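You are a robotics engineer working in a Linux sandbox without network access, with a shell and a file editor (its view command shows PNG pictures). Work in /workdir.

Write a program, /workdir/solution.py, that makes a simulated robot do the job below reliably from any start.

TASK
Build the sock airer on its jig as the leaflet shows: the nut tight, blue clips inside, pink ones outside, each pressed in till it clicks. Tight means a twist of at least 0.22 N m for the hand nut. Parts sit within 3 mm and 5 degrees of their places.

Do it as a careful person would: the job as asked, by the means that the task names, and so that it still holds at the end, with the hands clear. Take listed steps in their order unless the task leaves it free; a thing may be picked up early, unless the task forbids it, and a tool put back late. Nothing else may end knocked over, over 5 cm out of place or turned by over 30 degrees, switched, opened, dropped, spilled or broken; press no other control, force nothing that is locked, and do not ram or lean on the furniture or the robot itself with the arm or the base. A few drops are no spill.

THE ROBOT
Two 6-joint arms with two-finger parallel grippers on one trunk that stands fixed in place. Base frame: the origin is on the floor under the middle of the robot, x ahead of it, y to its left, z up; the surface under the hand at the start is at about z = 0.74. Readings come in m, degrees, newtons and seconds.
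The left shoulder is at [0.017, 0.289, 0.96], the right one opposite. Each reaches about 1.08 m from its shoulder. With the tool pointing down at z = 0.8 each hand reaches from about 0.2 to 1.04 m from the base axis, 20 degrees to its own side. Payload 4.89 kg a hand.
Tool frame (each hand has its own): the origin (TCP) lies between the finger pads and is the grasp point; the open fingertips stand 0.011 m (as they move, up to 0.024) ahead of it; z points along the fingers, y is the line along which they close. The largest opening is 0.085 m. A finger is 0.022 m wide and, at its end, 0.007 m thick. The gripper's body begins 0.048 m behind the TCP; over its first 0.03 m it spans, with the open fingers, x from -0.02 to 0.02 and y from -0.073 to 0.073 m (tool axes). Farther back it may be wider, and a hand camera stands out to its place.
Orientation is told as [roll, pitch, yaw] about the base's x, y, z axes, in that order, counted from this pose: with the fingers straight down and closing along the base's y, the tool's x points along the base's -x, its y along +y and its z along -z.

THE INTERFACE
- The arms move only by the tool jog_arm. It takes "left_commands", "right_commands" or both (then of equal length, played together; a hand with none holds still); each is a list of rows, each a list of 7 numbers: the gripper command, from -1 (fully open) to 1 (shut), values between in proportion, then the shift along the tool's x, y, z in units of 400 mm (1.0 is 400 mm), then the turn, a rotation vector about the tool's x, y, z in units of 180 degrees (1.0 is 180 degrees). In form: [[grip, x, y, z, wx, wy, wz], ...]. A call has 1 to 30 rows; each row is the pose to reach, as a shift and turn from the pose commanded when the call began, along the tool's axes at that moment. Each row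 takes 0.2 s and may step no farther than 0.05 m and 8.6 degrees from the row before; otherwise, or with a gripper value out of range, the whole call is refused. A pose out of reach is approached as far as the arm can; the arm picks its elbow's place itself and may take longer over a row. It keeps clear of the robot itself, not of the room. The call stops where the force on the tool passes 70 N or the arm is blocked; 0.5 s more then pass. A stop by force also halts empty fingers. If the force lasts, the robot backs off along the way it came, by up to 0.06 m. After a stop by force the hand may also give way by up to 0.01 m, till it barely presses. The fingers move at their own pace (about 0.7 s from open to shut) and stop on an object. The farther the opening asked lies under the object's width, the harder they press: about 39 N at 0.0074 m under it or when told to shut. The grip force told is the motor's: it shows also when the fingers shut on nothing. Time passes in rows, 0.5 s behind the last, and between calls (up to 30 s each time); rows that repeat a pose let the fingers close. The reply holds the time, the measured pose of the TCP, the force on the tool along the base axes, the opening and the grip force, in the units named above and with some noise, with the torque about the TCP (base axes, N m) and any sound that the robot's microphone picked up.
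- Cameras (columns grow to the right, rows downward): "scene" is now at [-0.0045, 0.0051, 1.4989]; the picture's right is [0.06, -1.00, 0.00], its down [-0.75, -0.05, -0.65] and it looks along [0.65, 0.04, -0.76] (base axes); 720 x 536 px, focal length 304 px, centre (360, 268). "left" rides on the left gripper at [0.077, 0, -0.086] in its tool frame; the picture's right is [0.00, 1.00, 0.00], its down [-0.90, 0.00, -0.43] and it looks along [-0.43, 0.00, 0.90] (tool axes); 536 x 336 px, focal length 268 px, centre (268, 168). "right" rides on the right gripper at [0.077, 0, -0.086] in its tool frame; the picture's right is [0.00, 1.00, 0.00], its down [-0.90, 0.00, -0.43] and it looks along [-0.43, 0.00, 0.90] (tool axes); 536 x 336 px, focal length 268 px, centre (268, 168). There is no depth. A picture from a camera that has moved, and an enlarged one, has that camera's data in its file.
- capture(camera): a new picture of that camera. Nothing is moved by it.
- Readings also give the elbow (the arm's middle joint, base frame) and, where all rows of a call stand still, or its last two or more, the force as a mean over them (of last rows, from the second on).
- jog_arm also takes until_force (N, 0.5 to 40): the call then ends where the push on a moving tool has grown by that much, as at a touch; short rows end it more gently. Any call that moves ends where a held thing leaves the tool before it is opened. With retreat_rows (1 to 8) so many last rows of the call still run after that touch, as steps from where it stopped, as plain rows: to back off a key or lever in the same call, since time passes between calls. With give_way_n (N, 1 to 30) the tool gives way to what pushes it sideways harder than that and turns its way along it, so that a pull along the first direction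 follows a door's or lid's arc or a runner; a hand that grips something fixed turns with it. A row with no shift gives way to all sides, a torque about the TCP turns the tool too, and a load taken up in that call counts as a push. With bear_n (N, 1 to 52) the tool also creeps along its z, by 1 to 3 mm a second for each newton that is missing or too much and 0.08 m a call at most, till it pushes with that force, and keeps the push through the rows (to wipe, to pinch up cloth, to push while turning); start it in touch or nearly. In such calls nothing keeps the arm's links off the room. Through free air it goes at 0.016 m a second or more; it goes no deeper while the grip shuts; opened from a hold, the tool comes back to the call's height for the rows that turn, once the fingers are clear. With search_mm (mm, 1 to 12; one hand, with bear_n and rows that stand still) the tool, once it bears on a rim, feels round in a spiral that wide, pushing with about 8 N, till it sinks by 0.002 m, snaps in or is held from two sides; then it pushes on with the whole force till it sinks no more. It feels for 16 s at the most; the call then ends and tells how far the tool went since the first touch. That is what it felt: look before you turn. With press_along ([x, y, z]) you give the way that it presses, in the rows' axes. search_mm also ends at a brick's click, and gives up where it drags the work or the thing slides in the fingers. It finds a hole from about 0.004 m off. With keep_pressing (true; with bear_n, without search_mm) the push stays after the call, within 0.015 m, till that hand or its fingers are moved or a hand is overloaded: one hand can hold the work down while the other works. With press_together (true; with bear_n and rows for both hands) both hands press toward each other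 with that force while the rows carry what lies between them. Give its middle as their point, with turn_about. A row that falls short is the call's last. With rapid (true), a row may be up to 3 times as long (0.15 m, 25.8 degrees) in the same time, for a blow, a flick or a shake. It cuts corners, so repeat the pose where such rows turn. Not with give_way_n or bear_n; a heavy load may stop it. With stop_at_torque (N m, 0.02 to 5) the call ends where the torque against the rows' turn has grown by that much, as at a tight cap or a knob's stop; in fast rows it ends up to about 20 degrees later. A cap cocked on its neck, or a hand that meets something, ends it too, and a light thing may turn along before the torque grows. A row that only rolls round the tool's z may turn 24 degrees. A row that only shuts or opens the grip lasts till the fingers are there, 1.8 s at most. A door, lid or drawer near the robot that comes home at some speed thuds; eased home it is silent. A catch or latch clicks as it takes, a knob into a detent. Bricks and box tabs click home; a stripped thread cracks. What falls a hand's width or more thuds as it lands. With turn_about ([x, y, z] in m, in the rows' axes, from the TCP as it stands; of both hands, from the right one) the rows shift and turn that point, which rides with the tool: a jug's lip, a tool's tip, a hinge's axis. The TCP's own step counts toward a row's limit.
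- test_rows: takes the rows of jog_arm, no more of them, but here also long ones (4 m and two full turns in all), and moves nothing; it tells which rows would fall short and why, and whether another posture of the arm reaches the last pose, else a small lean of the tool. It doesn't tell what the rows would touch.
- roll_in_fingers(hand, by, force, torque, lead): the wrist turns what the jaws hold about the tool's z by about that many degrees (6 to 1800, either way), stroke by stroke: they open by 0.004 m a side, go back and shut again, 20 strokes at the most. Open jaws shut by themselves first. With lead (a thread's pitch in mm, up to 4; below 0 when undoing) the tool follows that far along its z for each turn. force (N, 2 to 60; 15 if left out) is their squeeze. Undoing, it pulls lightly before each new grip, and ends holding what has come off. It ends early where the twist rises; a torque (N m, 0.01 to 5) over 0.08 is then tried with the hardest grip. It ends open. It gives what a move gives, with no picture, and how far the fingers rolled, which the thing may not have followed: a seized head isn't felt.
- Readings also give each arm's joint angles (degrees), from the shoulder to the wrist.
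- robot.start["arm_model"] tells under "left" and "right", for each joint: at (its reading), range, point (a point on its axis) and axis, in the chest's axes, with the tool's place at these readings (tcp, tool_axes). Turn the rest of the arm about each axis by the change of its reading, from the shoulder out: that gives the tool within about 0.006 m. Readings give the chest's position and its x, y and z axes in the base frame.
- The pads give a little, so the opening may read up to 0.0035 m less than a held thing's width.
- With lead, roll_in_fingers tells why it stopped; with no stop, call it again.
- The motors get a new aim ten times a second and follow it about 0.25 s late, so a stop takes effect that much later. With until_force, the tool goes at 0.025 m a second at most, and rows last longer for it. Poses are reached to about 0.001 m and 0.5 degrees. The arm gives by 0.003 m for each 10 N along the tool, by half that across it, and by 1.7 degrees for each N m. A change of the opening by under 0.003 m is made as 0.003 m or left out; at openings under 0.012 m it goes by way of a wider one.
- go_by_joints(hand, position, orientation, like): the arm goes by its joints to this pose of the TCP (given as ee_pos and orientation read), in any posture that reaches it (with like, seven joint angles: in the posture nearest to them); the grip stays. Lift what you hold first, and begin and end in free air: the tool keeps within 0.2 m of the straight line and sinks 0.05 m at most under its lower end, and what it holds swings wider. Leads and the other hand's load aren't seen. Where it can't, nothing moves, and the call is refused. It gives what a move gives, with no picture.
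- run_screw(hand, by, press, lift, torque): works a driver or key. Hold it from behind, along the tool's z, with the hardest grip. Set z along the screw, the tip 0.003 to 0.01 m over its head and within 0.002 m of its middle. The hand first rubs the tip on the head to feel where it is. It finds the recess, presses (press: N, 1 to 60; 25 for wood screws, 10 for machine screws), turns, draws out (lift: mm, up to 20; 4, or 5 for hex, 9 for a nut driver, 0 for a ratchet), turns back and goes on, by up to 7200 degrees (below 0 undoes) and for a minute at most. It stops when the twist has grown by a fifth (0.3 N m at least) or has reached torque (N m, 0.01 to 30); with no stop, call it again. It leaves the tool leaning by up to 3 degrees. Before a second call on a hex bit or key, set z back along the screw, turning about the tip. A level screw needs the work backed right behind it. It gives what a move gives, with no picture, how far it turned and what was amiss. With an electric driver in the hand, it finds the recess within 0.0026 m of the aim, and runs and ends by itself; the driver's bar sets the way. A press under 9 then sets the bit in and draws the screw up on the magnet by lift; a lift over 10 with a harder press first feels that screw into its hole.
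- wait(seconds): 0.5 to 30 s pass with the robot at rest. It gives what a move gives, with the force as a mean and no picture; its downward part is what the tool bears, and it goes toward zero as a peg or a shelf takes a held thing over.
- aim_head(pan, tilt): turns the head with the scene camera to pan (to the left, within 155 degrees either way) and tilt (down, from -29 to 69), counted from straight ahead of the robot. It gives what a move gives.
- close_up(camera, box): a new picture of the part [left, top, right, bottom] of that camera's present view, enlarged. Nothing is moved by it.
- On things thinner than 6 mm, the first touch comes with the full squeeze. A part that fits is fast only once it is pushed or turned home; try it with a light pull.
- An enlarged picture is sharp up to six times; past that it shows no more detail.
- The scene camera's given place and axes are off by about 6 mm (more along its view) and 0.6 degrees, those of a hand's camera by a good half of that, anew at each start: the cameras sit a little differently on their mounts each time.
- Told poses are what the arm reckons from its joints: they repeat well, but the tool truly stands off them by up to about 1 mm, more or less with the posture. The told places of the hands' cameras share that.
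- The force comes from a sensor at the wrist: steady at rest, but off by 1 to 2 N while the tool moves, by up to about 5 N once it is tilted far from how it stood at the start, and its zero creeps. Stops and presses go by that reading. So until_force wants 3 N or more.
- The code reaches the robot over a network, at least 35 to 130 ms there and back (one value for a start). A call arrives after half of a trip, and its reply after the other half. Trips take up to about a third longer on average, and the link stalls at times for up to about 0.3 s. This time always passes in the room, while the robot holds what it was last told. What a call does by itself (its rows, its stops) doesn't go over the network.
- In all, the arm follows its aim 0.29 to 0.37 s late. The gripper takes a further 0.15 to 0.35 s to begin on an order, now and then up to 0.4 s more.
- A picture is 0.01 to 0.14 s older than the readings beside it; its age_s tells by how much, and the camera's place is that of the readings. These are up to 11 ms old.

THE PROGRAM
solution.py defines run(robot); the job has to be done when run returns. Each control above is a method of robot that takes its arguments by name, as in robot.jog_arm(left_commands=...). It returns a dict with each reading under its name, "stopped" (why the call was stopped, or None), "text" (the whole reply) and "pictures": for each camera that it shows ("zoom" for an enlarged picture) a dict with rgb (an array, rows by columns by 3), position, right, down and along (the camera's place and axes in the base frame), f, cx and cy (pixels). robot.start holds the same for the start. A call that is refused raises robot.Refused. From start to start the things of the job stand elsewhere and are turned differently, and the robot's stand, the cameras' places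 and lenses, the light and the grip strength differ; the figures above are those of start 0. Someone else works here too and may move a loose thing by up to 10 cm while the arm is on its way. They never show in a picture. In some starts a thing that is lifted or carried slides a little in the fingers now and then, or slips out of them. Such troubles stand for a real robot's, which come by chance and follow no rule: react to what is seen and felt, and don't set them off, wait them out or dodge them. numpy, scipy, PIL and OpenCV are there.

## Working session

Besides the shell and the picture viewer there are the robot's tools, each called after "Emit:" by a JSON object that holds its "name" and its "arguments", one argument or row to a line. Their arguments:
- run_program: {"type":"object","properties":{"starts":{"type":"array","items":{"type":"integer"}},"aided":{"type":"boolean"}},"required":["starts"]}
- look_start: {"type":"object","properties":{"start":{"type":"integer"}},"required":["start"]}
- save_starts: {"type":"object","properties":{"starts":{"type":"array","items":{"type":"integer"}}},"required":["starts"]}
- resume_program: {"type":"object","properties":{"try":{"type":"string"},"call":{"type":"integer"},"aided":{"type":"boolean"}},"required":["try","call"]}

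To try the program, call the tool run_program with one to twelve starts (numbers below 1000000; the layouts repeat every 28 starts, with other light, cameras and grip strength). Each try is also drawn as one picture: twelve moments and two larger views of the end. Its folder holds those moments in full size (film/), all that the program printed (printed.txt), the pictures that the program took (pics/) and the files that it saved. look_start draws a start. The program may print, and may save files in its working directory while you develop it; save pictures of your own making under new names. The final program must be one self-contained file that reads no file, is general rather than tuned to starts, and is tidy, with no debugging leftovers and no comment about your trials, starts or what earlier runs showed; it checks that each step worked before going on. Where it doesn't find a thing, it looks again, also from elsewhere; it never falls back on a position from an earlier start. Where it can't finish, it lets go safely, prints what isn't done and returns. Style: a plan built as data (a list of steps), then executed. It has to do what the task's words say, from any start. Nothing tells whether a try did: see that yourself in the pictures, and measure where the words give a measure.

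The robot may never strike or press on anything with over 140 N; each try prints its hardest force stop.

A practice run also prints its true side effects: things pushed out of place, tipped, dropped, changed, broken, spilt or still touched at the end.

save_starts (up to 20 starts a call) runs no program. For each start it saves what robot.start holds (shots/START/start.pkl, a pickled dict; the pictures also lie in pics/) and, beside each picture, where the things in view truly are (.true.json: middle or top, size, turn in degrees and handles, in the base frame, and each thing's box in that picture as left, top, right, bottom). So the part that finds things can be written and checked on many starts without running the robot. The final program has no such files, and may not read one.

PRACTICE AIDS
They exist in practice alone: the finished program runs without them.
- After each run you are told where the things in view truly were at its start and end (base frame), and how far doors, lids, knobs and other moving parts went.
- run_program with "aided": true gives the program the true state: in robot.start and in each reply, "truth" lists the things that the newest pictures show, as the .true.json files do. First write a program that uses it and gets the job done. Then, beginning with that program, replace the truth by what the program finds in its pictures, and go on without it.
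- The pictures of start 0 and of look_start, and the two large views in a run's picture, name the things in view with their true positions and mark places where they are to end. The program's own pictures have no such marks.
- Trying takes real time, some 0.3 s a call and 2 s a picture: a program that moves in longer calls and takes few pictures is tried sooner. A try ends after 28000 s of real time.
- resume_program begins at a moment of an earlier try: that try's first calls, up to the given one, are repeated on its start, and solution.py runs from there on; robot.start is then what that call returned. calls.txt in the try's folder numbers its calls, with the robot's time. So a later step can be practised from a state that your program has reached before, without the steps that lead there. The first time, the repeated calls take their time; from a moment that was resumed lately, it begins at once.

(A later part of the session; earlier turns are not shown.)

```bash
cd /workdir && ls && wc -l src/* dev/* && cat src/10_geometry.py
```

```text
dev
pics
runs
shots
solution.py
src
start0
tmp
  224 src/10_geometry.py
  207 src/20_vision.py
  182 src/30_hand.py
  188 src/40_bench.py
   45 dev/base0.py
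   75 dev/core0.py
   50 dev/debug.py
   19 dev/lay.py
   14 dev/mont.py
   12 dev/mount.py
    6 dev/try1.py
   54 dev/vis0.py
 1076 total
"""Builds the sock airer on its jig: six arms, the hand nut, six blue and six pink clips.

Each hand camera is calibrated on the hub. Parts are found by colour and measured by fitting
their edges: where they lie, in the fingers, and once more where they were put.
Poses are 4 x 4 matrices, lengths are in metres and angles in degrees.
"""
import itertools

import cv2
import numpy as np
from scipy.optimize import least_squares
from scipy.spatial.transform import Rotation

MM = 0.001
UP = np.array([0.0, 0.0, 1.0])


class Trouble(Exception):
    """Something did not go as planned; the step may be tried again."""


# ---------------------------------------------------------------- poses

def pose(position=(0, 0, 0), axes=np.eye(3)):
    T = np.eye(4)
    T[:3, :3], T[:3, 3] = axes, position
    return T


def turn(axes, degrees):
    return pose(axes=Rotation.from_euler(axes, degrees, degrees=True).as_matrix())


def shift(x=0.0, y=0.0, z=0.0):
    return pose((x, y, z))


def raised(T, height):
    return shift(z=height) @ T


def inv(T):
    return pose(-T[:3, :3].T @ T[:3, 3], T[:3, :3].T)


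def apply(T, points):
    return np.asarray(points) @ T[:3, :3].T + T[:3, 3]


def nudge(v):
    """The pose for three shifts and a rotation vector."""
    return pose(v[:3], cv2.Rodrigues(np.radians(np.asarray(v[3:6], float)))[0])


def twist(T):
    """The inverse of nudge."""
    return np.r_[T[:3, 3], Rotation.from_matrix(T[:3, :3]).as_rotvec(degrees=True)]


def apart(A, B):
    """The distance and the angle between two poses."""
    cosine = (np.trace(A[:3, :3].T @ B[:3, :3]) - 1) / 2
    return np.linalg.norm(A[:3, 3] - B[:3, 3]), np.degrees(np.arccos(np.clip(cosine, -1, 1)))


def unit(v):
    return v / np.maximum(np.linalg.norm(v, axis=-1, keepdims=True), 1e-12)


def tilt_of(T):
    return np.degrees(np.arccos(np.clip(T[2, 2], -1, 1)))


def yaw_of(T):
    return np.degrees(np.arctan2(T[1, 0], T[0, 0]))


# ---------------------------------------------------------------- shapes

def polygon(radius, sides, x=0.0):
    angles = np.arange(sides) * 2 * np.pi / sides
    return np.c_[x + radius * np.cos(angles), radius * np.sin(angles)]


def rectangle(x0, x1, y0, y1):
    return np.array([(x0, y0), (x1, y0), (x1, y1), (x0, y1)], float)


def prism(outline, low, high, frame=np.eye(4)):
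    """The planes of a convex solid, sides first. The outline runs anticlockwise, in mm."""
    corners = np.asarray(outline) * MM
    out = unit(np.roll(corners, -1, 0) - corners)[:, ::-1] * (1, -1)
    sides = np.c_[out, np.zeros(len(out)), -(out * corners).sum(1)]
    return np.vstack([sides, (0, 0, 1, -high * MM), (0, 0, -1, low * MM)]) @ inv(frame)


def edge(a, b, face, wall, depth, spacing, frame=np.eye(4)):
    """Samples of a straight edge given in mm: point, direction, both normals, the wall's depth.

    An edge is used where it is an outline, or where its wall shows some pixels wide.
    """
    a, b = np.array(a, float), np.array(b, float)
    count = max(1, int(np.linalg.norm(b - a) / spacing))
    points = apply(frame, np.linspace(a, b, count + 2)[1:-1] * MM)
    vectors = unit(np.array([b - a, face, wall], float)) @ frame[:3, :3].T
    return np.c_[points, np.tile(np.r_[vectors.ravel(), depth * MM], (count, 1))]


def rim(outline, z, depth, spacing, frame=np.eye(4)):
    """The edges round a face that looks up; a hole's outline runs clockwise."""
    return np.vstack([edge((*a, z), (*b, z), UP, (b[1] - a[1], a[0] - b[0], 0), depth, spacing, frame)
                      for a, b in zip(outline, np.roll(outline, -1, 0))])


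def hidden(points, eye, solids, inset=0.0):
    """Which points a solid hides from the eye."""
    result = np.zeros(len(points), bool)
    for planes in solids:
        start = points @ planes[:, :3].T + planes[:, 3] + inset
        rate = (eye - points) @ planes[:, :3].T + 1e-15
        crossing = -start / rate
        enter = np.where(rate < 0, crossing, 0).max(1).clip(0)
        result |= enter < np.where(rate > 0, crossing, 1).min(1).clip(None, 1)
    return result


def clearance(balls, solids):
    """The least gap between balls (centre, radius) and solids."""
    least = np.inf
    for planes in solids:
        outside = balls[:, :3] @ planes[:, :3].T + planes[:, 3]
        side, cap = outside[:, :-2].max(1), outside[:, -2:].max(1)
        gap = np.where((side > 0) & (cap > 0), np.hypot(side, cap), np.maximum(side, cap))
        least = min(least, (gap - balls[:, 3]).min())
    return least


def balls_at(T, balls):
    return np.c_[apply(T, balls[:, :3]), balls[:, 3]]


class Shape:
    """A rigid thing: edges to look for, solids that hide and obstruct, and balls that fill it."""

    def __init__(self, name, edges, solids, balls=(), key=(0, 0, 0), width=0, opening=0, symmetry=360):
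        self.name, self.edges, self.solids = name, np.vstack(edges), solids
        self.balls = np.array(balls, float).reshape(-1, 4) * MM
        self.key = np.array(key) * MM                       # the point that has to meet its seat
        self.width, self.opening = width * MM, opening * MM  # of the fingers, on it and round it
        self.symmetry = symmetry                            # the least turn that leaves it the same

    def solids_at(self, T):
        back = inv(T)
        return [planes @ back for planes in self.solids]


DEEP = 1e6
OVER = turn("x", 180)

# The jig with the hub. Origin: on the hub's axis, at the level where the arms lie; x through a pin.
JIG_HEIGHT, PIN_RADIUS, PIN_HEIGHT, STUD_HEIGHT = 78 * MM, 26 * MM, 11 * MM, 26.3 * MM
WEDGE = np.array([(22.22, -2.32), (40.35, -13.13), (40.35, 13.13), (22.22, 2.32)])
SLOTS = [turn("z", 60 * k) for k in range(6)]
JIG = Shape(
    "jig",
    [rim(WEDGE, 9, DEEP, 2.5, slot @ turn("z", 30)) for slot in SLOTS]
    + [rim(polygon(3.07, 10, 26), 10.25, DEEP, 9, slot) for slot in SLOTS]
    + [rim(polygon(68.05, 80)[::-1], 0, 6, 9)],
    [prism(WEDGE, 0, 9, slot @ turn("z", 30)) for slot in SLOTS]
    + [prism(polygon(4.5, 8), 0, 26.3), prism(polygon(145, 24), -6, 0), prism(polygon(155, 24), -78, -6)])

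# An arm. Origin: the middle of its ribbed face; x from the pin's hole toward the outer end.
ARM_HEIGHT = 12 * MM
PIN_HOLE, CLIP_HOLES = -55 * MM, {"blue": -3 * MM, "pink": 51 * MM}
ARM_FACES = (np.eye(4), shift(z=-ARM_HEIGHT) @ OVER)
ARM = Shape(
    "arm",
    [rim(rectangle(-63, 63, -8, 8), 0, 12, 2.5, face) for face in ARM_FACES]
    + [rim(polygon(radius, 20, x)[::-1], 0, DEEP, 9, face)
       for face in ARM_FACES for x, radius in ((-55, 3.47), (-3, 2.92), (51, 2.92))],
    [prism(rectangle(-63, 63, -8, 8), -12, 0),
     prism(rectangle(-35, -15, -3, 3), 0, 2.5), prism(rectangle(9, 39, -3, 3), 0, 2.5)],
    [(x, y, -6, 6.5) for x in range(-57, 58, 19) for y in (-3, 3)],
    key=(-55, 0, -12), width=16, opening=28)

# The hand nut. Origin: the middle of the knob's top; y across two of its twelve flats.
NUT_HEIGHT, NUT_PITCH = 24 * MM, 1.25
NUT = Shape(
    "nut",
    [rim(polygon(17.05, 12), 0, 20, 2, turn("z", 15)), rim(polygon(4.24, 30)[::-1], 0, DEEP, 9),
     rim(polygon(38.1, 60), -20, 4, 9), rim(polygon(38.1, 60), 24, 4, 9, OVER)],
    [prism(polygon(17.05, 12), -20, 0, turn("z", 15)), prism(polygon(38.1, 20), -24, -20)],
    [(x, y, -22, 3) for x, y in polygon(36, 16)] + [(0, 0, -11, 13)],
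    key=(0, 0, -24), width=32.8, opening=48, symmetry=30)

# A clip. Origin: the middle of its jaws' end; the stud points along -z, y is across its flat sides.
CLIP_HEIGHT, CLIP_STUD = 55 * MM, 8 * MM
CLIP_SIDES = [turn("z", yaw) @ turn("x", 90) for yaw in (0, 180)]
CLIP_JAWS = np.array([(6.7, -22), (5.6, -4.5), (4.2, 0), (-4.2, 0), (-5.6, -4.5), (-6.7, -22)])
CLIP_LEGS = np.array([(10.6, -47), (6.7, -22), (-6.7, -22), (-10.6, -47)])


def clip_edges(side):
    profile = [(10.6, -47), (6.7, -22), (5.6, -4.5), (4.2, 0)]
    long = [edge((*a, z), (*b, z), (0, 0, z), (b[1] - a[1], a[0] - b[0], 0), 0, 1.0, side)
            for a, b in zip(profile, profile[1:]) for z in (-6, 6)]
    return np.vstack(long + [edge((10.6, -47, -5), (10.6, -47, 5), (25, 3.9, 0), (0, -1, 0), 0, 0.6, side),
                             edge((4.2, 0, -5), (4.2, 0, 5), (0, 1, 0), (4.5, 1.4, 0), 0, 0.6, side)])


CLIP = Shape(
    "clip",
    [clip_edges(side) for side in CLIP_SIDES],
    [prism(CLIP_JAWS, -6, 6, CLIP_SIDES[0]), prism(CLIP_LEGS, -6, 6, CLIP_SIDES[0]),
     prism(polygon(6.5, 12), -55, -51), prism(polygon(2.5, 8), -63, -47)],
    [(0, 0, -7, 8), (0, 0, -23, 9), (0, 0, -41, 12), (0, 0, -53, 7), (0, 0, -60, 3)],
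    key=(0, 0, -63), width=12, opening=26, symmetry=180)

# The board in which the clips stand. Origin: the middle of its top.
BOARD_HEIGHT = 15 * MM
BOARD = prism(rectangle(-72, 72, -90, 90), -15, 0)
BOARD_HOLES = np.array([(x, y, 0) for x in (-52, 0, 52) for y in (-69, -23, 23, 69)]) * MM
```

```bash
cd /workdir && cat src/20_vision.py
```

```text
# ---------------------------------------------------------------- pictures

COLOURS = {  # tests on log(red / green) and log(blue / green), with the table's grey at zero
    "green": lambda a, b: (a < -0.22) & (b < 0.02 + 0.2 * a),
    "blue": lambda a, b: (a < -0.25) & (b > 0.17),
    "pink": lambda a, b: (a > 0.28) & (b > -0.13),
    "yellow": lambda a, b: (a > -0.05) & (b < -0.42 - 1.2 * np.maximum(a, 0.1)),
    "wood": lambda a, b: (a > 0.1) & (b < -0.2) & (b > -0.42 - 1.2 * a),
    None: lambda a, b: np.ones(a.shape, bool),
}


def chroma(rgb):
    logs = np.log(rgb + 4.0)
    return np.stack([logs[..., 0] - logs[..., 1], logs[..., 2] - logs[..., 1]], -1)


def grey_of(picture):
    """The camera's colour cast, from the greyish middle of a picture."""
    rgb = cv2.blur(picture["rgb"].astype(np.float32), (5, 5))
    rgb = rgb[len(rgb) // 8:len(rgb) * 2 // 3]
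    tint = chroma(rgb)
    return np.median(tint[(rgb.min(2) > 30) & (np.abs(tint).max(2) < 0.3)], 0)


def lookup(image, pixels):
    pixels = pixels.astype(np.float32)
    return cv2.remap(image, pixels[..., 0], pixels[..., 1], cv2.INTER_LINEAR)


class View:
    """A picture, the pose of its camera and the solids that may stand in its way."""

    def __init__(self, picture, grey, camera=None, blockers=()):
        axes = np.array([picture["right"], picture["down"], picture["along"]]).T
        self.told = pose(picture["position"], Rotation.from_matrix(axes).as_matrix())
        self.camera = self.told if camera is None else camera
        self.f, self.centre = picture["f"], np.array([picture["cx"], picture["cy"]]) - 0.5
        self.image = cv2.GaussianBlur(picture["rgb"].astype(np.float32), (0, 0), 0.8)
        self.grey, self.blockers = grey, list(blockers)

    def project(self, points, camera=None):
        local = apply(inv(self.camera if camera is None else camera), points)
        return self.centre + self.f * local[..., :2] / np.maximum(local[..., 2:], 1e-3)

    def on_level(self, pixels, z):
        """Where the rays through these pixels meet the level z."""
        rays = np.c_[(pixels - self.centre) / self.f, np.ones(len(pixels))] @ self.camera[:3, :3].T
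        return self.camera[:3, 3] + rays * (z - self.camera[2, 3]) / np.minimum(rays[:, 2:], -1e-3)

    def within(self, pixels, margin=5):
        return ((pixels > margin) & (pixels < np.array(self.image.shape[1::-1]) - margin - 1)).all(-1)

    def scale(self, points):
        """Pixels to the metre at these points."""
        return self.f / np.maximum(apply(inv(self.camera), points)[..., 2], 1e-3)

    def has_colour(self, rgb, colour):
        tint = chroma(rgb) - self.grey
        return COLOURS[colour](tint[..., 0], tint[..., 1]) & (rgb.max(-1) > 18)

    def mask(self, colour):
        return self.has_colour(self.image, colour).astype(np.float32)

    def shows(self, points):
        return self.within(self.project(points)) & ~hidden(points, self.camera[:3, 3], self.blockers)

    def edges(self, shape, T):
        """The shape's edge samples that this view shows: points, directions, ways out, creases."""
        E, eye = shape.edges, apply(inv(T), self.camera[:3, 3])
        sight = unit(eye - E[:, :3])
        face, wall = (E[:, 6:9] * sight).sum(1), (E[:, 9:12] * sight).sum(1)
        world = apply(T, E[:, :3])
        wide = wall * E[:, 12] * self.scale(world) > 4
        keep = np.where(wall > 0, wide | (face <= 0) & (E[:, 12] == 0), face > 0)
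        keep &= self.shows(world) & ~hidden(E[:, :3], eye, shape.solids, 0.3 * MM)
        out = np.where(face[:, None] > 0, E[:, 9:12], E[:, 6:9])
        crease = (face > 0) & (wall > 0) & (E[:, 6:9] @ T[2, :3] > 0.7)
        return E[keep, :3], E[keep, 3:6], out[keep], crease[keep]

    def normals(self, T, points, along, out):
        """Pixels and outward picture normals of edge samples."""
        pixels, ahead, beyond = self.project(apply(T, [points, points + along * 1e-4, points + out * 1e-4]))
        normals = unit(ahead - pixels)[:, ::-1] * (1, -1)
        return pixels, normals * np.sign(((beyond - pixels) * normals).sum(1))[:, None]

    def best_of(self, shape, colour, poses, slack):
        """Of many like poses, the one whose edges lie within slack of the strongest contrasts."""
        points, along, out, _ = self.edges(shape, poses[len(poses) // 2])
        if len(points) < 8:
            return poses[len(poses) // 2]
        reach = max(2.0, slack * self.scale(poses[0][:3, 3]))
        pixels, normals = np.array([self.normals(T, points, along, out) for T in poses]).swapaxes(0, 1)
        inner, outer = (lookup(self.image, pixels + normals * side) for side in (-reach, reach))
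        contrast = np.linalg.norm(inner - outer, axis=2) / (np.linalg.norm(inner, axis=2) + 20)
        score = contrast.clip(0, 0.3) * self.has_colour(inner, colour) * self.within(pixels, reach)
        return poses[score.sum(1).argmax()]

    def match(self, shape, colour, T, slack):
        """Picture edges near the shape's: model points, pixels, normals, and how many were sought."""
        points, along, out, crease = self.edges(shape, T)
        if not len(points):
            return points, np.zeros((0, 2)), np.zeros((0, 2)), 0
        pixels, normals = self.normals(T, points, along, out)
        reach = max(3, int(slack * self.scale(apply(T, points)).mean()))
        steps = np.arange(-reach - 3, reach + 4)
        line = pixels[:, None] + normals[:, None] * steps[:, None]
        beside = normals[:, None, ::-1] * (1, -1)
        profile = np.mean([lookup(self.image, line + beside * k) for k in (-1.5, 0, 1.5)], 0)
        change = profile[:, 3:-1] - profile[:, 1:-3]
        slope = np.linalg.norm(change, axis=2)
        before, peak, after = slope[:, :-2], slope[:, 1:-1], slope[:, 2:]
        valid = (peak > before) & (peak >= after) & (peak > 5) & self.within(line[:, 3:-3], 3)
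        valid &= self.has_colour(profile[:, :-6], colour) & ~(crease[:, None] & (change[:, 1:-1].sum(2) > 0))
        score = valid * peak * np.exp(-(steps[3:-3] / reach) ** 2)
        found = np.flatnonzero(score.max(1) > 0)
        at = found, score.argmax(1)[found]
        offset = steps[3:-3][at[1]] + 0.5 * (before[at] - after[at]) / (before[at] - 2 * peak[at] + after[at])
        return points[found], pixels[found] + normals[found] * offset[:, None], normals[found], len(points)

    def misses(self, matches, T, camera=None):
        """How far, in pixels, matched edges lie from those of the shape at T."""
        points, pixels, normals, _ = matches
        return ((self.project(apply(T, points), camera) - pixels) * normals).sum(1)

    def fit(self, shape, colour, T, play, slack=2.5 * MM, anchor=None):
        """The pose near T that fits the picture, and the share of its edges that were seen.

        play tells how far each of the six coordinates may be expected to lie from the anchor.
        """
        anchor = T if anchor is None else anchor
        play = np.asarray(play) * (MM, MM, MM, 1, 1, 1)
        x = twist(inv(anchor) @ T) / play
        for share in (1, 0.7, 0.4, 0.25, 0.15, 0.1):
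            matches = self.match(shape, colour, T, slack * share)
            if len(matches[0]) < 12:
                return T, 0.0
            soft = max(0.7, 0.3 * slack * share * self.scale(T[:3, 3]))
            x = least_squares(lambda v: np.r_[softened(self.misses(matches, anchor @ nudge(v * play)), soft), v],
                              x, method="lm", diff_step=None, max_nfev=60).x
            T = anchor @ nudge(x * play)
        limit = max(1.2, 0.25 * MM * self.scale(T[:3, 3]))
        return T, (np.abs(self.misses(matches, T)) < limit).sum() / matches[3]

    def plan(self, colour, z):
        """The colour's mask laid on the level z, as a map of the table."""
        grid = np.dstack([*MAP, np.full(MAP[0].shape, z)])
        return lookup(self.mask(colour), self.project(grid))


CELL = 2 * MM
MAP = np.meshgrid(np.arange(0.2, 1.3, CELL), np.arange(-0.8, 0.9, CELL))


def on_map(cells):
    return np.array([MAP[0][0, 0], MAP[1][0, 0]]) + np.asarray(cells) * CELL


def softened(misses, soft):
    """Residuals whose squares make a Cauchy loss, so that stray edges count little."""
    return np.sign(misses) * soft * np.sqrt(np.log1p((misses / soft) ** 2))


def spread(T, xs=(0,), ys=(0,), zs=(0,), pitches=(0,), yaws=(0,)):
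    """A grid of poses round T, in mm and degrees along its own axes."""
    return [T @ nudge((x * MM, y * MM, z * MM, 0, pitch, yaw))
            for x, y, z, pitch, yaw in itertools.product(xs, ys, zs, pitches, yaws)]


def span(reach, step):
    return np.arange(-reach, reach + step / 2, step)


def spot_jig(view, z):
    """The middle of the wooden disc with the pale hub in it, or None."""
    radius = np.hypot(*np.meshgrid(span(0.15, CELL), span(0.15, CELL)))
    ring, hub = (radius > 0.048) & (radius < 0.13), radius < 0.04
    score = cv2.filter2D(view.plan("wood", z), -1, (ring / ring.sum() - hub / hub.sum()).astype(np.float32))
    _, best, _, cell = cv2.minMaxLoc(score)
    return np.r_[on_map(cell), z] if best > 0.45 else None


def spot_leaflet(view, table):
    """A solid round the upright leaflet, from its lower edge in the head's picture, or None."""
    light = view.image.mean(2)
    paper = cv2.morphologyEx(light, cv2.MORPH_CLOSE, np.ones((9, 9)))
    rows, columns = np.indices(light.shape)
    ground = view.on_level(np.c_[columns.ravel(), rows.ravel()], table).reshape(*light.shape, 3)
    near = (np.abs(ground[..., 0] - 0.65) < 0.2) & (np.abs(ground[..., 1] - 0.15) < 0.35)
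    bright = 1.2 * np.median(light[near])
    ink = (paper > bright) & (light < 0.75 * paper) & (ground[..., 0] > 0.6) & (ground[..., 0] < 2.0)
    patches = cv2.morphologyEx(ink.astype(np.uint8), cv2.MORPH_CLOSE, np.ones((17, 17)))
    count, labels = cv2.connectedComponents(cv2.morphologyEx(patches, cv2.MORPH_OPEN, np.ones((13, 13))))
    drawn = [(ink & (labels == k) & (view.mask("green") > 0)).sum() for k in range(1, count)]
    if not drawn or max(drawn) < 20:
        return None
    rows, columns = np.nonzero(labels == 1 + np.argmax(drawn))
    across = np.arange(*np.percentile(columns, (10, 90)))
    lines = np.array([np.c_[across, row + slope * (across - across.mean())]
                      for row in np.arange(rows.mean(), rows.max() + 45) for slope in span(0.4, 0.02)])
    fall = lookup(paper, lines - (0, 2)) - lookup(paper, lines + (0, 2))
    ends = view.on_level(lines[np.median(fall, 1).argmax()][[0, -1]], table)
    along = unit(ends[1] - ends[0])
    frame = pose(ends.mean(0), np.c_[along, np.cross(UP, along), UP])
    return prism(rectangle(-220, 220, -10, 150), 0, 290, frame)
```

```bash
cd /workdir && cat src/30_hand.py src/40_bench.py
```

```text
# ---------------------------------------------------------------- the robot

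DOWNWARD = turn("y", 180)
CAMERA_MOUNT = pose((0.077, 0, -0.086)) @ turn("y", -25.49) @ turn("z", 90)
GAZE = np.array([-0.225, 0, 0.974])  # a line of sight, in the tool's axes, that is clear of the fingers
FULL_OPENING, FINGERTIP = 0.085, 0.0245
ROLL_LIMIT = 171
POSE_STEP, TURN_STEP = 1 * MM, 0.5   # the arm takes its aim in these steps


class Hand:
    """One arm with its gripper and camera."""

    def __init__(self, robot, name):
        self.robot, self.name, self.reading = robot, name, robot.start
        self.opening, self.load, self.hold = FULL_OPENING, None, None
        self.mount, self.grey = CAMERA_MOUNT, grey_of(robot.start["pictures"][name])
        model = robot.start["arm_model"][name]
        point, axis, tcp = np.array(model["point"]), np.array(model["axis"]), np.array(model["tcp"])
        self.shoulder = point[0] + robot.start["chest position"]
        self.upper_arm = np.linalg.norm(np.cross(point[3] - point[1], axis[1]))
        self.forearm = np.linalg.norm(np.cross(point[4] - point[3], axis[1]))
        self.tool_length = abs((tcp - point[5]) @ axis[6])
        self.wrist_length = abs((tcp - point[5]) @ axis[5])
        self.offset = (point[5] - point[0]) @ axis[1]
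        self.rest = pose((0.36, 0.6 * np.sign(self.shoulder[1]), 1.08)) @ DOWNWARD

    def read(self, what):
        return self.reading[f"{self.name}_{what}"]

    @property
    def pose(self):
        return pose(self.read("ee_pos")) @ turn("xyz", self.read("orientation")) @ DOWNWARD

    @property
    def force(self):
        return np.array(self.read("ft_force"))

    # Kinematics

    def wrist(self, position, pointing):
        """The wrist's two centres, the axis between them and the normal of the arm's plane."""
        outer = position - self.tool_length * pointing
        x, y, _ = outer - self.shoulder
        heading = np.arctan2(y, x) - np.arcsin(np.clip(self.offset / np.hypot(x, y), -1, 1))
        normal = np.array([-np.sin(heading), np.cos(heading), 0])
        axis = unit(np.cross(pointing, normal))
        return outer, outer - self.wrist_length * axis, axis, normal

    def roll(self, T):
        axis = self.wrist(T[:3, 3], T[:3, 2])[2]
        return np.degrees(np.arctan2(-T[:3, 1] @ axis, -T[:3, 0] @ axis))

    def posed(self, position, pointing, roll):
        axis = self.wrist(position, pointing)[2]
        return pose(position, np.c_[-axis, np.cross(axis, pointing), pointing]) @ nudge((0, 0, 0, 0, 0, -roll))

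    def spare_reach(self, T):
        _, inner, _, normal = self.wrist(T[:3, 3], T[:3, 2])
        length = np.linalg.norm(inner - self.offset * normal - self.shoulder)
        return min(self.upper_arm + self.forearm - 8 * MM - length, length - 0.2)

    def reaches(self, T, spare=0.0):
        return self.spare_reach(T) >= spare and abs(self.roll(T)) < ROLL_LIMIT - 500 * spare

    def body(self, T, width):
        """Balls that fill the fingers, the gripper, its camera and the wrist."""
        half = width / MM / 2
        side = [(x, half + 3.5, 18.5, 6) for x in (-5, 5)] + [(x, half + 7, z, 7.5) for x in (-5, 5) for z in (10, -4)]
        side += [(0, half + 17, -27, 15), (0, half + 26, -44, 16), (0, 0.4 * half + 44, -68, 19), (0, 25, -92, 22)]
        middle = [(0, 0, -70, 23), (83, 0, -99, 21), (55, 0, -114, 14), (-43, 0, -101, 26)]
        middle += [(0, 0, z, 45) for z in (-128, -165, -205)]
        balls = np.array(side + [(x, -y, z, r) for x, y, z, r in side] + middle) * MM
        outer, inner, _, normal = self.wrist(T[:3, 3], T[:3, 2])
        joints = [outer, inner] + [inner - k * self.offset * normal for k in (0.5, 1, 1.3)]
        return np.vstack([balls_at(T, balls), np.c_[joints, np.full(5, 0.065)]])

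    def line(self, start, goal, step):
        """Poses from start to goal, with the wrist rolling the way that its range allows."""
        rolls = self.roll(start), self.roll(goal)
        count = max(1, int(np.ceil(apart(start, goal)[0] / step)), int(abs(rolls[1] - rolls[0]) / 8))
        while True:
            path = [self.posed(start[:3, 3] * (1 - k) + goal[:3, 3] * k, unit(start[:3, 2] * (1 - k) + goal[:3, 2] * k),
                               rolls[0] * (1 - k) + rolls[1] * k) for k in np.linspace(0, 1, count + 1)]
            widest = max(apart(a, b)[1] for a, b in zip(path, path[1:]))
            if widest < 7.8 or count > 200:
                return path[1:]
            count = int(count * widest / 7.8) + 1

    # Motion

    def play(self, path, **options):
        """Runs through the poses; returns why the arm stopped early, or None."""
        grip = float(np.clip(1 - 2 * self.opening / FULL_OPENING, -1, 1))
        for first in range(0, len(path), 30):
            here = inv(self.pose)
            rows = [[grip, *(twist(here @ T) / (0.4, 0.4, 0.4, 180, 180, 180)).tolist()] for T in path[first:first + 30]]
            try:
                self.reading = self.robot.jog_arm(**{f"{self.name}_commands": rows}, **options)
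            except self.robot.Refused as refusal:
                raise Trouble(f"a move was refused: {refusal}")
            if self.reading["stopped"]:
                return self.reading["stopped"]
        return None

    def follow(self, path):
        stopped = self.play(path)
        distance, angle = apart(self.pose, path[-1])
        if stopped or distance > 0.012 or angle > 3:
            raise Trouble(f"the {self.name} hand did not get where it was sent: {stopped}")

    def move(self, goal, step=0.02):
        if not self.reaches(goal, -4 * MM):
            raise Trouble(f"a pose is out of the {self.name} hand's reach")
        self.follow(self.line(self.pose, goal, step))

    def settle(self, goal, key=(0, 0, 0)):
        """Brings the key point (in the tool's axes) as near to its place as the arm's steps allow."""
        target = apply(goal, key)
        for _ in range(4):
            here = self.pose
            nearest = np.round(twist(goal @ inv(here))[3:] / TURN_STEP)
            options = []
            for extra in itertools.product((0, -1, 1), repeat=3):
                T = pose(here[:3, 3], nudge(np.r_[0, 0, 0, (nearest + extra) * TURN_STEP])[:3, :3] @ here[:3, :3])
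                options.append(pose(np.round((target - apply(T, key)) / POSE_STEP) * POSE_STEP) @ T)

            def cost(T):
                return np.linalg.norm((apply(T, key) - target) * (1, 1, 0.3)) + 0.5 * MM * apart(T, goal)[1] ** 2

            best = min(options, key=cost)
            if cost(here) < cost(best) + 0.2 * MM:
                return
            self.move(best)

    def feel(self, way, force, step=2 * MM):
        """Shifts the tool until it meets this force; returns whether it did."""
        count = max(1, int(np.ceil(np.linalg.norm(way) / step)))
        path = [pose(np.asarray(way) * k) @ self.pose for k in np.linspace(0, 1, min(count, 30) + 1)[1:]]
        return self.play(path, until_force=force) is not None

    def grip(self, opening):
        if opening != self.opening:
            self.opening = opening
            self.play([self.pose] * 2)

    def pause(self):
        self.reading = self.robot.wait(seconds=0.5)

    # Sight

    def blockers(self, T, with_load=True):
        """Solids for the fingers, the palm and what they hold."""
        half = self.read("grip_width") / MM / 2
        tip = 25.5 - 13 * (half / 42.5) ** 3
        solids = [prism(rectangle(-21, 21, -70, 70), -90, -47, T)]
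        for side in (T, T @ turn("z", 180)):
            solids += [prism(rectangle(-12, 12, half + 0.6, half + 15), -20, tip, side),
                       prism(rectangle(-17, 17, min(half + 0.6, 20), half + 45), -50, tip - 39, side)]
        if self.load and with_load:
            solids += self.load.shape.solids_at(T @ self.hold)
        return solids

    def snap(self, points=None, margin=0.008, blockers=(), with_load=True):
        """A new view from the hand's camera, enlarged to these points if any are given."""
        camera = self.pose @ self.mount
        whole = View(self.robot.start["pictures"][self.name], self.grey, camera)
        size = np.array(whole.image.shape[1::-1], float)
        zoom = 1.0
        if points is not None:
            pixels, room = whole.project(points), margin * whole.scale(points)[:, None]
            low, high = (pixels - room).min(0).clip(0, size), (pixels + room).max(0).clip(0, size)
            zoom = min(6.0, (size / np.maximum(high - low, 1)).min())
        if zoom < 1.1:
            picture = self.robot.capture(camera=self.name)["pictures"][self.name]
        else:
            corner = ((low + high - size / zoom) / 2).clip(0, size - size / zoom)
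            box = np.r_[corner, corner + size / zoom].tolist()
            picture = self.robot.close_up(camera=self.name, box=box)["pictures"]["zoom"]
        return View(picture, self.grey, camera, self.blockers(self.pose, with_load) + list(blockers))


# ---------------------------------------------------------------- the workplace

TABLE = 0.74
LYING = (20, 20, 0.5, 0.05, 0.05, 10)  # how far a fit may move a thing that lies flat: mm and degrees


class Part:
    """A part, where it was last seen, and whether it is built in."""

    def __init__(self, shape, colour, T):
        self.shape, self.colour, self.pose, self.fitted = shape, colour, T, False

    def __str__(self):
        return f"{self.colour} {self.shape.name}"


class Bench:
    """What is known of the table, and how the hands get about on it."""

    def __init__(self, robot):
        self.robot = robot
        self.hands = [Hand(robot, "left"), Hand(robot, "right")]
        self.table = TABLE
        self.jig = None     # the jig's pose
        self.jig_for = {}   # the same, as each hand measures it
        self.leaflet = self.board = None
        self.parts = []
        self.built = {}     # the part that each finished step put in

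    def solids(self, without=()):
        """Everything that stands on the table, but for these parts and those in a hand."""
        solids = [] if self.jig is None else JIG.solids_at(self.jig)
        if self.leaflet is not None:
            solids.append(self.leaflet)
        if self.board is not None:
            solids.append(BOARD @ inv(self.board))
        return solids + self.part_solids(without)

    def part_solids(self, without=()):
        skipped = [*without, *(hand.load for hand in self.hands)]
        return [solid for part in self.parts if part not in skipped for solid in part.shape.solids_at(part.pose)[:2]]

    def room(self, hand, poses, solids):
        """The least gap that the hand and its load keep in passing these poses."""
        balls = [hand.body(T, hand.read("grip_width")) for T in poses]
        if hand.load:
            balls += [balls_at(T @ hand.hold, hand.load.shape.balls) for T in poses]
        balls = np.vstack(balls)
        return min(clearance(balls, solids), (balls[:, 2] - balls[:, 3]).min() - self.table)

    def way(self, hand, goal):
        """A free path to the goal: straight if possible, else over the things between."""
        start, solids = hand.pose, self.solids()
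        wanted = min(0.02, self.room(hand, [start, goal], solids) - 1.5 * MM)

        def above(T, height):
            T = raised(T, max(0.0, self.table + height - T[2, 3]))
            inward = unit((hand.shoulder - T[:3, 3]) * (1, 1, 0)) * 0.005
            return next((P for P in (pose(inward * k) @ T for k in range(40)) if hand.spare_reach(P) > 0.002), T)

        def corners():
            yield [start, goal]
            for height in (0.12, 0.17, 0.21, 0.25, 0.3, 0.36):
                yield [start, above(start, height), above(goal, height), goal]
            for height in (0.21, 0.25, 0.3, 0.36):
                a, b = above(start, height), above(goal, height)
                back = [pose((hand.shoulder - T[:3, 3]) * (0.25, 0.25, 0)) @ T for T in (a, b)]
                yield [start, a, *back, b, goal]

        best, most = None, min(0.003, wanted - 0.002)
        for stops in corners():
            legs = [(a, b) for a, b in zip(stops, stops[1:]) if not np.allclose(a, b)] or [(start, goal)]
            fine = [T for a, b in legs for T in hand.line(a, b, 0.012)]
            if min(map(hand.spare_reach, fine)) < -4 * MM:
                continue
            room = self.room(hand, fine, solids)
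            if len(stops) == 2 and apart(start, goal)[0] > 0.08 and room < 0.02:
                continue
            if room > most:
                best, most = legs, room
            if room >= wanted:
                break
        if best is None:
            raise Trouble(f"the {hand.name} hand has no free way")
        return [T for a, b in best for T in hand.line(a, b, 0.03 if hand.load else 0.04)]

    def go(self, hand, goal):
        """Takes a hand to a pose in free air, with the other one out of the way."""
        for other in self.hands:
            if other is not hand:
                self.park(other)
        hand.follow(self.way(hand, goal))

    def park(self, hand):
        if apart(hand.pose, hand.rest)[0] > 0.02:
            hand.follow(self.way(hand, hand.rest))

    def viewpoint(self, hand, points, distance, roll=None, pointing=-UP, without=()):
        """The free pose, nearest to this roll and pointing, from which the camera sees the points."""
        middle, solids = points.mean(0), self.solids(without)
        roll = hand.roll(hand.pose) if roll is None else roll
        outward = yaw_of(pose(axes=np.tile(middle - hand.shoulder, (3, 1)).T))
        pointings = [pointing] + [apply(turn("yz", (-tilt, outward + swing)), -UP)
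                                  for tilt in (10, 20, 30, 40, 50) for swing in (0, -40, 40, -80, 80)]
        options = []
        for z, r in itertools.product(pointings, [roll, *span(150, 50)]):
            T = hand.posed(middle, z, r)
            T = pose(middle - apply(T, hand.mount[:3, 3] + GAZE * distance)) @ T
            if hand.reaches(T, 0.005):
                unseen = hidden(points, apply(T, hand.mount[:3, 3]), solids, 2 * MM).mean()
                options.append((100 * np.linalg.norm(z - pointing) + 0.15 * abs(r - roll) + 200 * unseen, T))
        for _, T in sorted(options, key=lambda option: option[0]):
            if self.room(hand, [T], self.solids()) > 0.025:
                return T
        raise Trouble(f"the {hand.name} hand finds no place to look from")

    def head_view(self):
        picture = self.robot.capture(camera="scene")["pictures"]["scene"]
        return View(picture, grey_of({"rgb": picture["rgb"][len(picture["rgb"]) // 3:, 180:-180]}))


def find_jig(bench):
    """Clears the head's view and finds the jig and the leaflet."""
    for hand in bench.hands:
        bench.park(hand)
    for pan, tilt in ((0, 48), (20, 45), (-20, 45), (0, 60)):
        bench.robot.aim_head(pan=pan, tilt=tilt)
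        view = bench.head_view()
        middle = spot_jig(view, bench.table + JIG_HEIGHT)
        if bench.jig is None and middle is not None:
            bench.jig = pose(middle)
        if bench.leaflet is None:
            bench.leaflet = spot_leaflet(view, bench.table)
        if bench.jig is not None and bench.leaflet is not None:
            break
    if bench.jig is None:
        raise Trouble("the jig is not to be seen")


def solve_mount(views, poses):
    """The jig's pose and the camera's error that agree best with several views of the hub."""
    play = np.array([20 * MM] * 3 + [0.2, 0.2, 10] + [5 * MM] * 3 + [0.5] * 3)
    anchor, x = pose(poses[0][:3, 3]) @ turn("z", yaw_of(poses[0])), np.zeros(12)
    matches = [view.match(JIG, None, T, 0.5 * MM) for view, T in zip(views, poses)]

    def misses(v):
        jig, error = anchor @ nudge((v * play)[:6]), nudge((v * play)[6:])
        return np.concatenate([view.misses(m, jig, view.told @ error) for view, m in zip(views, matches)])

    for soft in (20, 3, 1):
        x = least_squares(lambda v: np.r_[softened(misses(v), soft), 5 * v], x, method="lm").x
    return anchor @ nudge((x * play)[:6]), nudge((x * play)[6:]), np.median(np.abs(misses(x)))


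def calibrate(bench, side):
    """Measures the hub from several sides, and with it how the hand's camera sits."""
    hand = next(hand for hand in bench.hands if hand.name == side)
    hand.grip(FULL_OPENING)
    jig, views, poses = bench.jig, [], []
    outward = np.degrees(np.arctan2(*(jig[:3, 3] - hand.shoulder)[1::-1]))
    for roll, tilt, swing in ((0, 20, 0), (-70, 25, 80), (-150, 0, 0), (-70, 25, -60), (70, 25, -80), (150, 0, 0), (70, 25, 60)):
        points = apply(jig, JIG.edges[::5, :3])
        bench.go(hand, bench.viewpoint(hand, points, 0.19, roll, apply(turn("yz", (-tilt, outward + swing)), -UP)))
        view = hand.snap(points, 0.02 if views else 0.05)
        guess = jig
        if not views:
            middle = spot_jig(view, jig[2, 3])
            guess = jig if middle is None else pose(middle, jig[:3, :3])
            guess = view.best_of(JIG, None, spread(guess, span(6, 2), span(6, 2), yaws=span(30, 4)), 2 * MM)
        guess = view.best_of(JIG, None, spread(guess, span(18, 1.5), span(18, 1.5)), 2 * MM)
        T, seen = view.fit(JIG, None, guess, (20, 20, 10, 1, 1, 5), 3 * MM)
        if seen > 0.6:
            jig = jig if views else T
            views.append(view)
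            poses.append(T)
    if len(views) < 5:
        raise Trouble(f"the {side} camera does not make out the hub")
    jig, error, miss = solve_mount(views, poses)
    if miss > 1.0:
        raise Trouble(f"the {side} camera's views of the hub disagree")
    hand.mount = CAMERA_MOUNT @ error
    yaw = yaw_of(jig)
    if bench.jig_for:
        yaw -= 60 * round((yaw - yaw_of(bench.jig)) / 60)
    bench.jig = bench.jig_for[hand] = pose(jig[:3, 3]) @ turn("z", yaw)
    bench.table = np.mean([T[2, 3] for T in bench.jig_for.values()]) - JIG_HEIGHT
```

```bash
cd /workdir && cat dev/debug.py dev/try1.py dev/mont.py dev/lay.py
```

```text
# ---- development hooks
import pickle, time
np.set_printoptions(suppress=True, precision=2, linewidth=200)
DBG = dict(n=0, views=[], fits=[], quiet=False)
_log = open('log.txt', 'w')
def log(*a):
    print(*a, file=_log); _log.flush()
def fmt(T):
    return '[%.1f %.1f %.1f | %.2f %.2f %.2f]' % (*(T[:3, 3] * 1000), *Rotation.from_matrix(T[:3, :3]).as_euler('xyz', degrees=True))
_vinit = View.__init__
def _init(self, picture, *a, **k):
    _vinit(self, picture, *a, **k); self.picture = picture
View.__init__ = _init
_fit = View.fit
def _fit2(self, shape, colour, T, play, *a, **k):
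    R, seen = _fit(self, shape, colour, T, play, *a, **k)
    DBG['n'] += 1
    pts = self.edges(shape, R)[0]
    log('  fit', DBG['n'], shape.name, colour, fmt(R), 'seen %.2f of %d' % (seen, len(pts)), 'f %.0f' % self.f)
    if not any(v is self.picture for v in DBG['views']): DBG['views'].append(self.picture)
    DBG['fits'].append(dict(n=DBG['n'], picture=self.picture, grey=self.grey, camera=self.camera, blockers=self.blockers, shape=shape.name, colour=colour, T=T, play=play, a=a, k=k, R=R, seen=seen))
    return R, seen
View.fit = _fit2
_play = Hand.play
def _play2(self, path, **o):
    r = _play(self, path, **o)
    extra = [l for l in self.reading['text'].split('\n') if not l.startswith(('t:', 'left_', 'right_', 'left j', 'right j', 'chest', 'head'))]
    log('    t%.1f' % self.reading['t'], self.name[0], len(path), o or '', self.read('ee_pos'), self.read('orientation'), 'F', self.read('ft_force'), 'w', self.read('grip_width'), self.read('finger_force'), ' | '.join(extra)[:400].replace("the force on the tool changed by as much as was asked; the commanded pose now lies on the row's line, as far along as the tool got", 'touch'))
    return r
Hand.play = _play2
_solve = solve_mount
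def solve_mount(views, poses):
    j, e, m = _solve(views, poses); log('MOUNT jig', fmt(j), 'err', fmt(e), 'miss %.2f' % m, len(views)); return j, e, m
_tinit = Trouble.__init__
def _t2(self, *a):
    _tinit(self, *a); log('TROUBLE', *a)
Trouble.__init__ = _t2
_run = run
def run(robot):
    t0 = time.time(); c0 = time.process_time()
    try:
        _run(robot)
    finally:
        log('REAL %.0f s, cpu %.0f s' % (time.time() - t0, time.process_time() - c0))
        for p in DBG['views']:
            if 'png' not in p: p['png'] = cv2.imencode('.jpg', p['rgb'][..., ::-1], [cv2.IMWRITE_JPEG_QUALITY, 96, cv2.IMWRITE_JPEG_SAMPLING_FACTOR, cv2.IMWRITE_JPEG_SAMPLING_FACTOR_444])[1]
        slim = {id(p): {k: v for k, v in p.items() if k != 'rgb'} for p in DBG['views']}
        pickle.dump([dict(f, picture=slim[id(f['picture'])], blockers=[b.astype(np.float32) for b in f['blockers']]) for f in DBG['fits']], open('fits.pkl', 'wb'))
def run(robot):
    b = Bench(robot)
    find_jig(b); log('jig', fmt(b.jig), b.leaflet)
    calibrate(b, 'right')
    h = b.hands[1]
    calibrate(b, 'left')
import sys,cv2,numpy as np
# usage: mont.py out cols scale files...
out,cols,sc=sys.argv[1],int(sys.argv[2]),float(sys.argv[3])
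ims=[]
for f in sys.argv[4:]:
    im=cv2.imread(f)
    im=cv2.resize(im,None,fx=sc,fy=sc,interpolation=cv2.INTER_CUBIC if sc>1 else cv2.INTER_AREA)
    cv2.putText(im,'/'.join(f.split('/')[-3::2])[-34:],(3,14),0,0.45,(0,255,255),1)
    ims.append(im)
H=max(i.shape[0] for i in ims);W=max(i.shape[1] for i in ims)
rows=(len(ims)+cols-1)//cols
M=np.zeros((rows*H,cols*W,3),np.uint8)
for k,i in enumerate(ims): M[k//cols*H:k//cols*H+i.shape[0],k%cols*W:k%cols*W+i.shape[1]]=i
cv2.imwrite(out,M)
import json,pickle,numpy as np,cv2
def back(pic,uv,z):
    d=np.array(pic['along'])+(uv[0]-pic['cx'])/pic['f']*np.array(pic['right'])+(uv[1]-pic['cy'])/pic['f']*np.array(pic['down'])
    p=np.array(pic['position']); return p+d*(z-p[2])/d[2]
for s in range(28):
    st=pickle.load(open(f'shots/{s}/start.pkl','rb'))
    T=json.load(open(f'shots/{s}/pics/000_scene.true.json'))['things']
    pic=st['pictures']['scene']
    hsv=cv2.cvtColor(pic['rgb'],cv2.COLOR_RGB2HSV)
    m=((hsv[...,0]>8)&(hsv[...,0]<22)&(hsv[...,1]>110)).astype(np.uint8)
    m=cv2.morphologyEx(m,cv2.MORPH_OPEN,np.ones((3,3)))
    cs,h=cv2.findContours(m,cv2.RETR_CCOMP,cv2.CHAIN_APPROX_NONE)
    holes=[c for c,hh in zip(cs,h[0]) if hh[3]>=0]
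    c=max(holes,key=cv2.contourArea)[:,0].mean(0)
    z0=T[0]['foot_top_z'][0]
    J=back(pic,c,z0+0.09)
    cl=np.array([t['centre'] for t in T if t['name']=='sock clip'])
    print(s,'z0',z0,'jig',J[:2].round(3),'rhoL %.2f rhoR %.2f'%(np.hypot(J[0]-.06,J[1]-.42),np.hypot(J[0]-.06,J[1]+.42)),'clips',len(cl),cl.mean(0).round(2),[t['yaw'] for t in T if t['name']=='sock clip'][0],'maxrho %.2f'%np.hypot(cl[:,0]-.06,cl[:,1]+.42).max(),'nut',[(t['centre'],t['size']) for t in T if t['name']=='hand nut'], set(t['name'] for t in T)-{'hand nut','sock clip','airer arm'},'f',[p['f'] for p in st['pictures'].values()],st['chest position'])
    print('    ',[(*np.round(t['centre'][:2],2).tolist(),int(t['yaw'])) for t in T if t['name']=='airer arm'], set(tuple(t['size']) for t in T), st['left_ee_pos'][2],st['right_ee_pos'][2])
```

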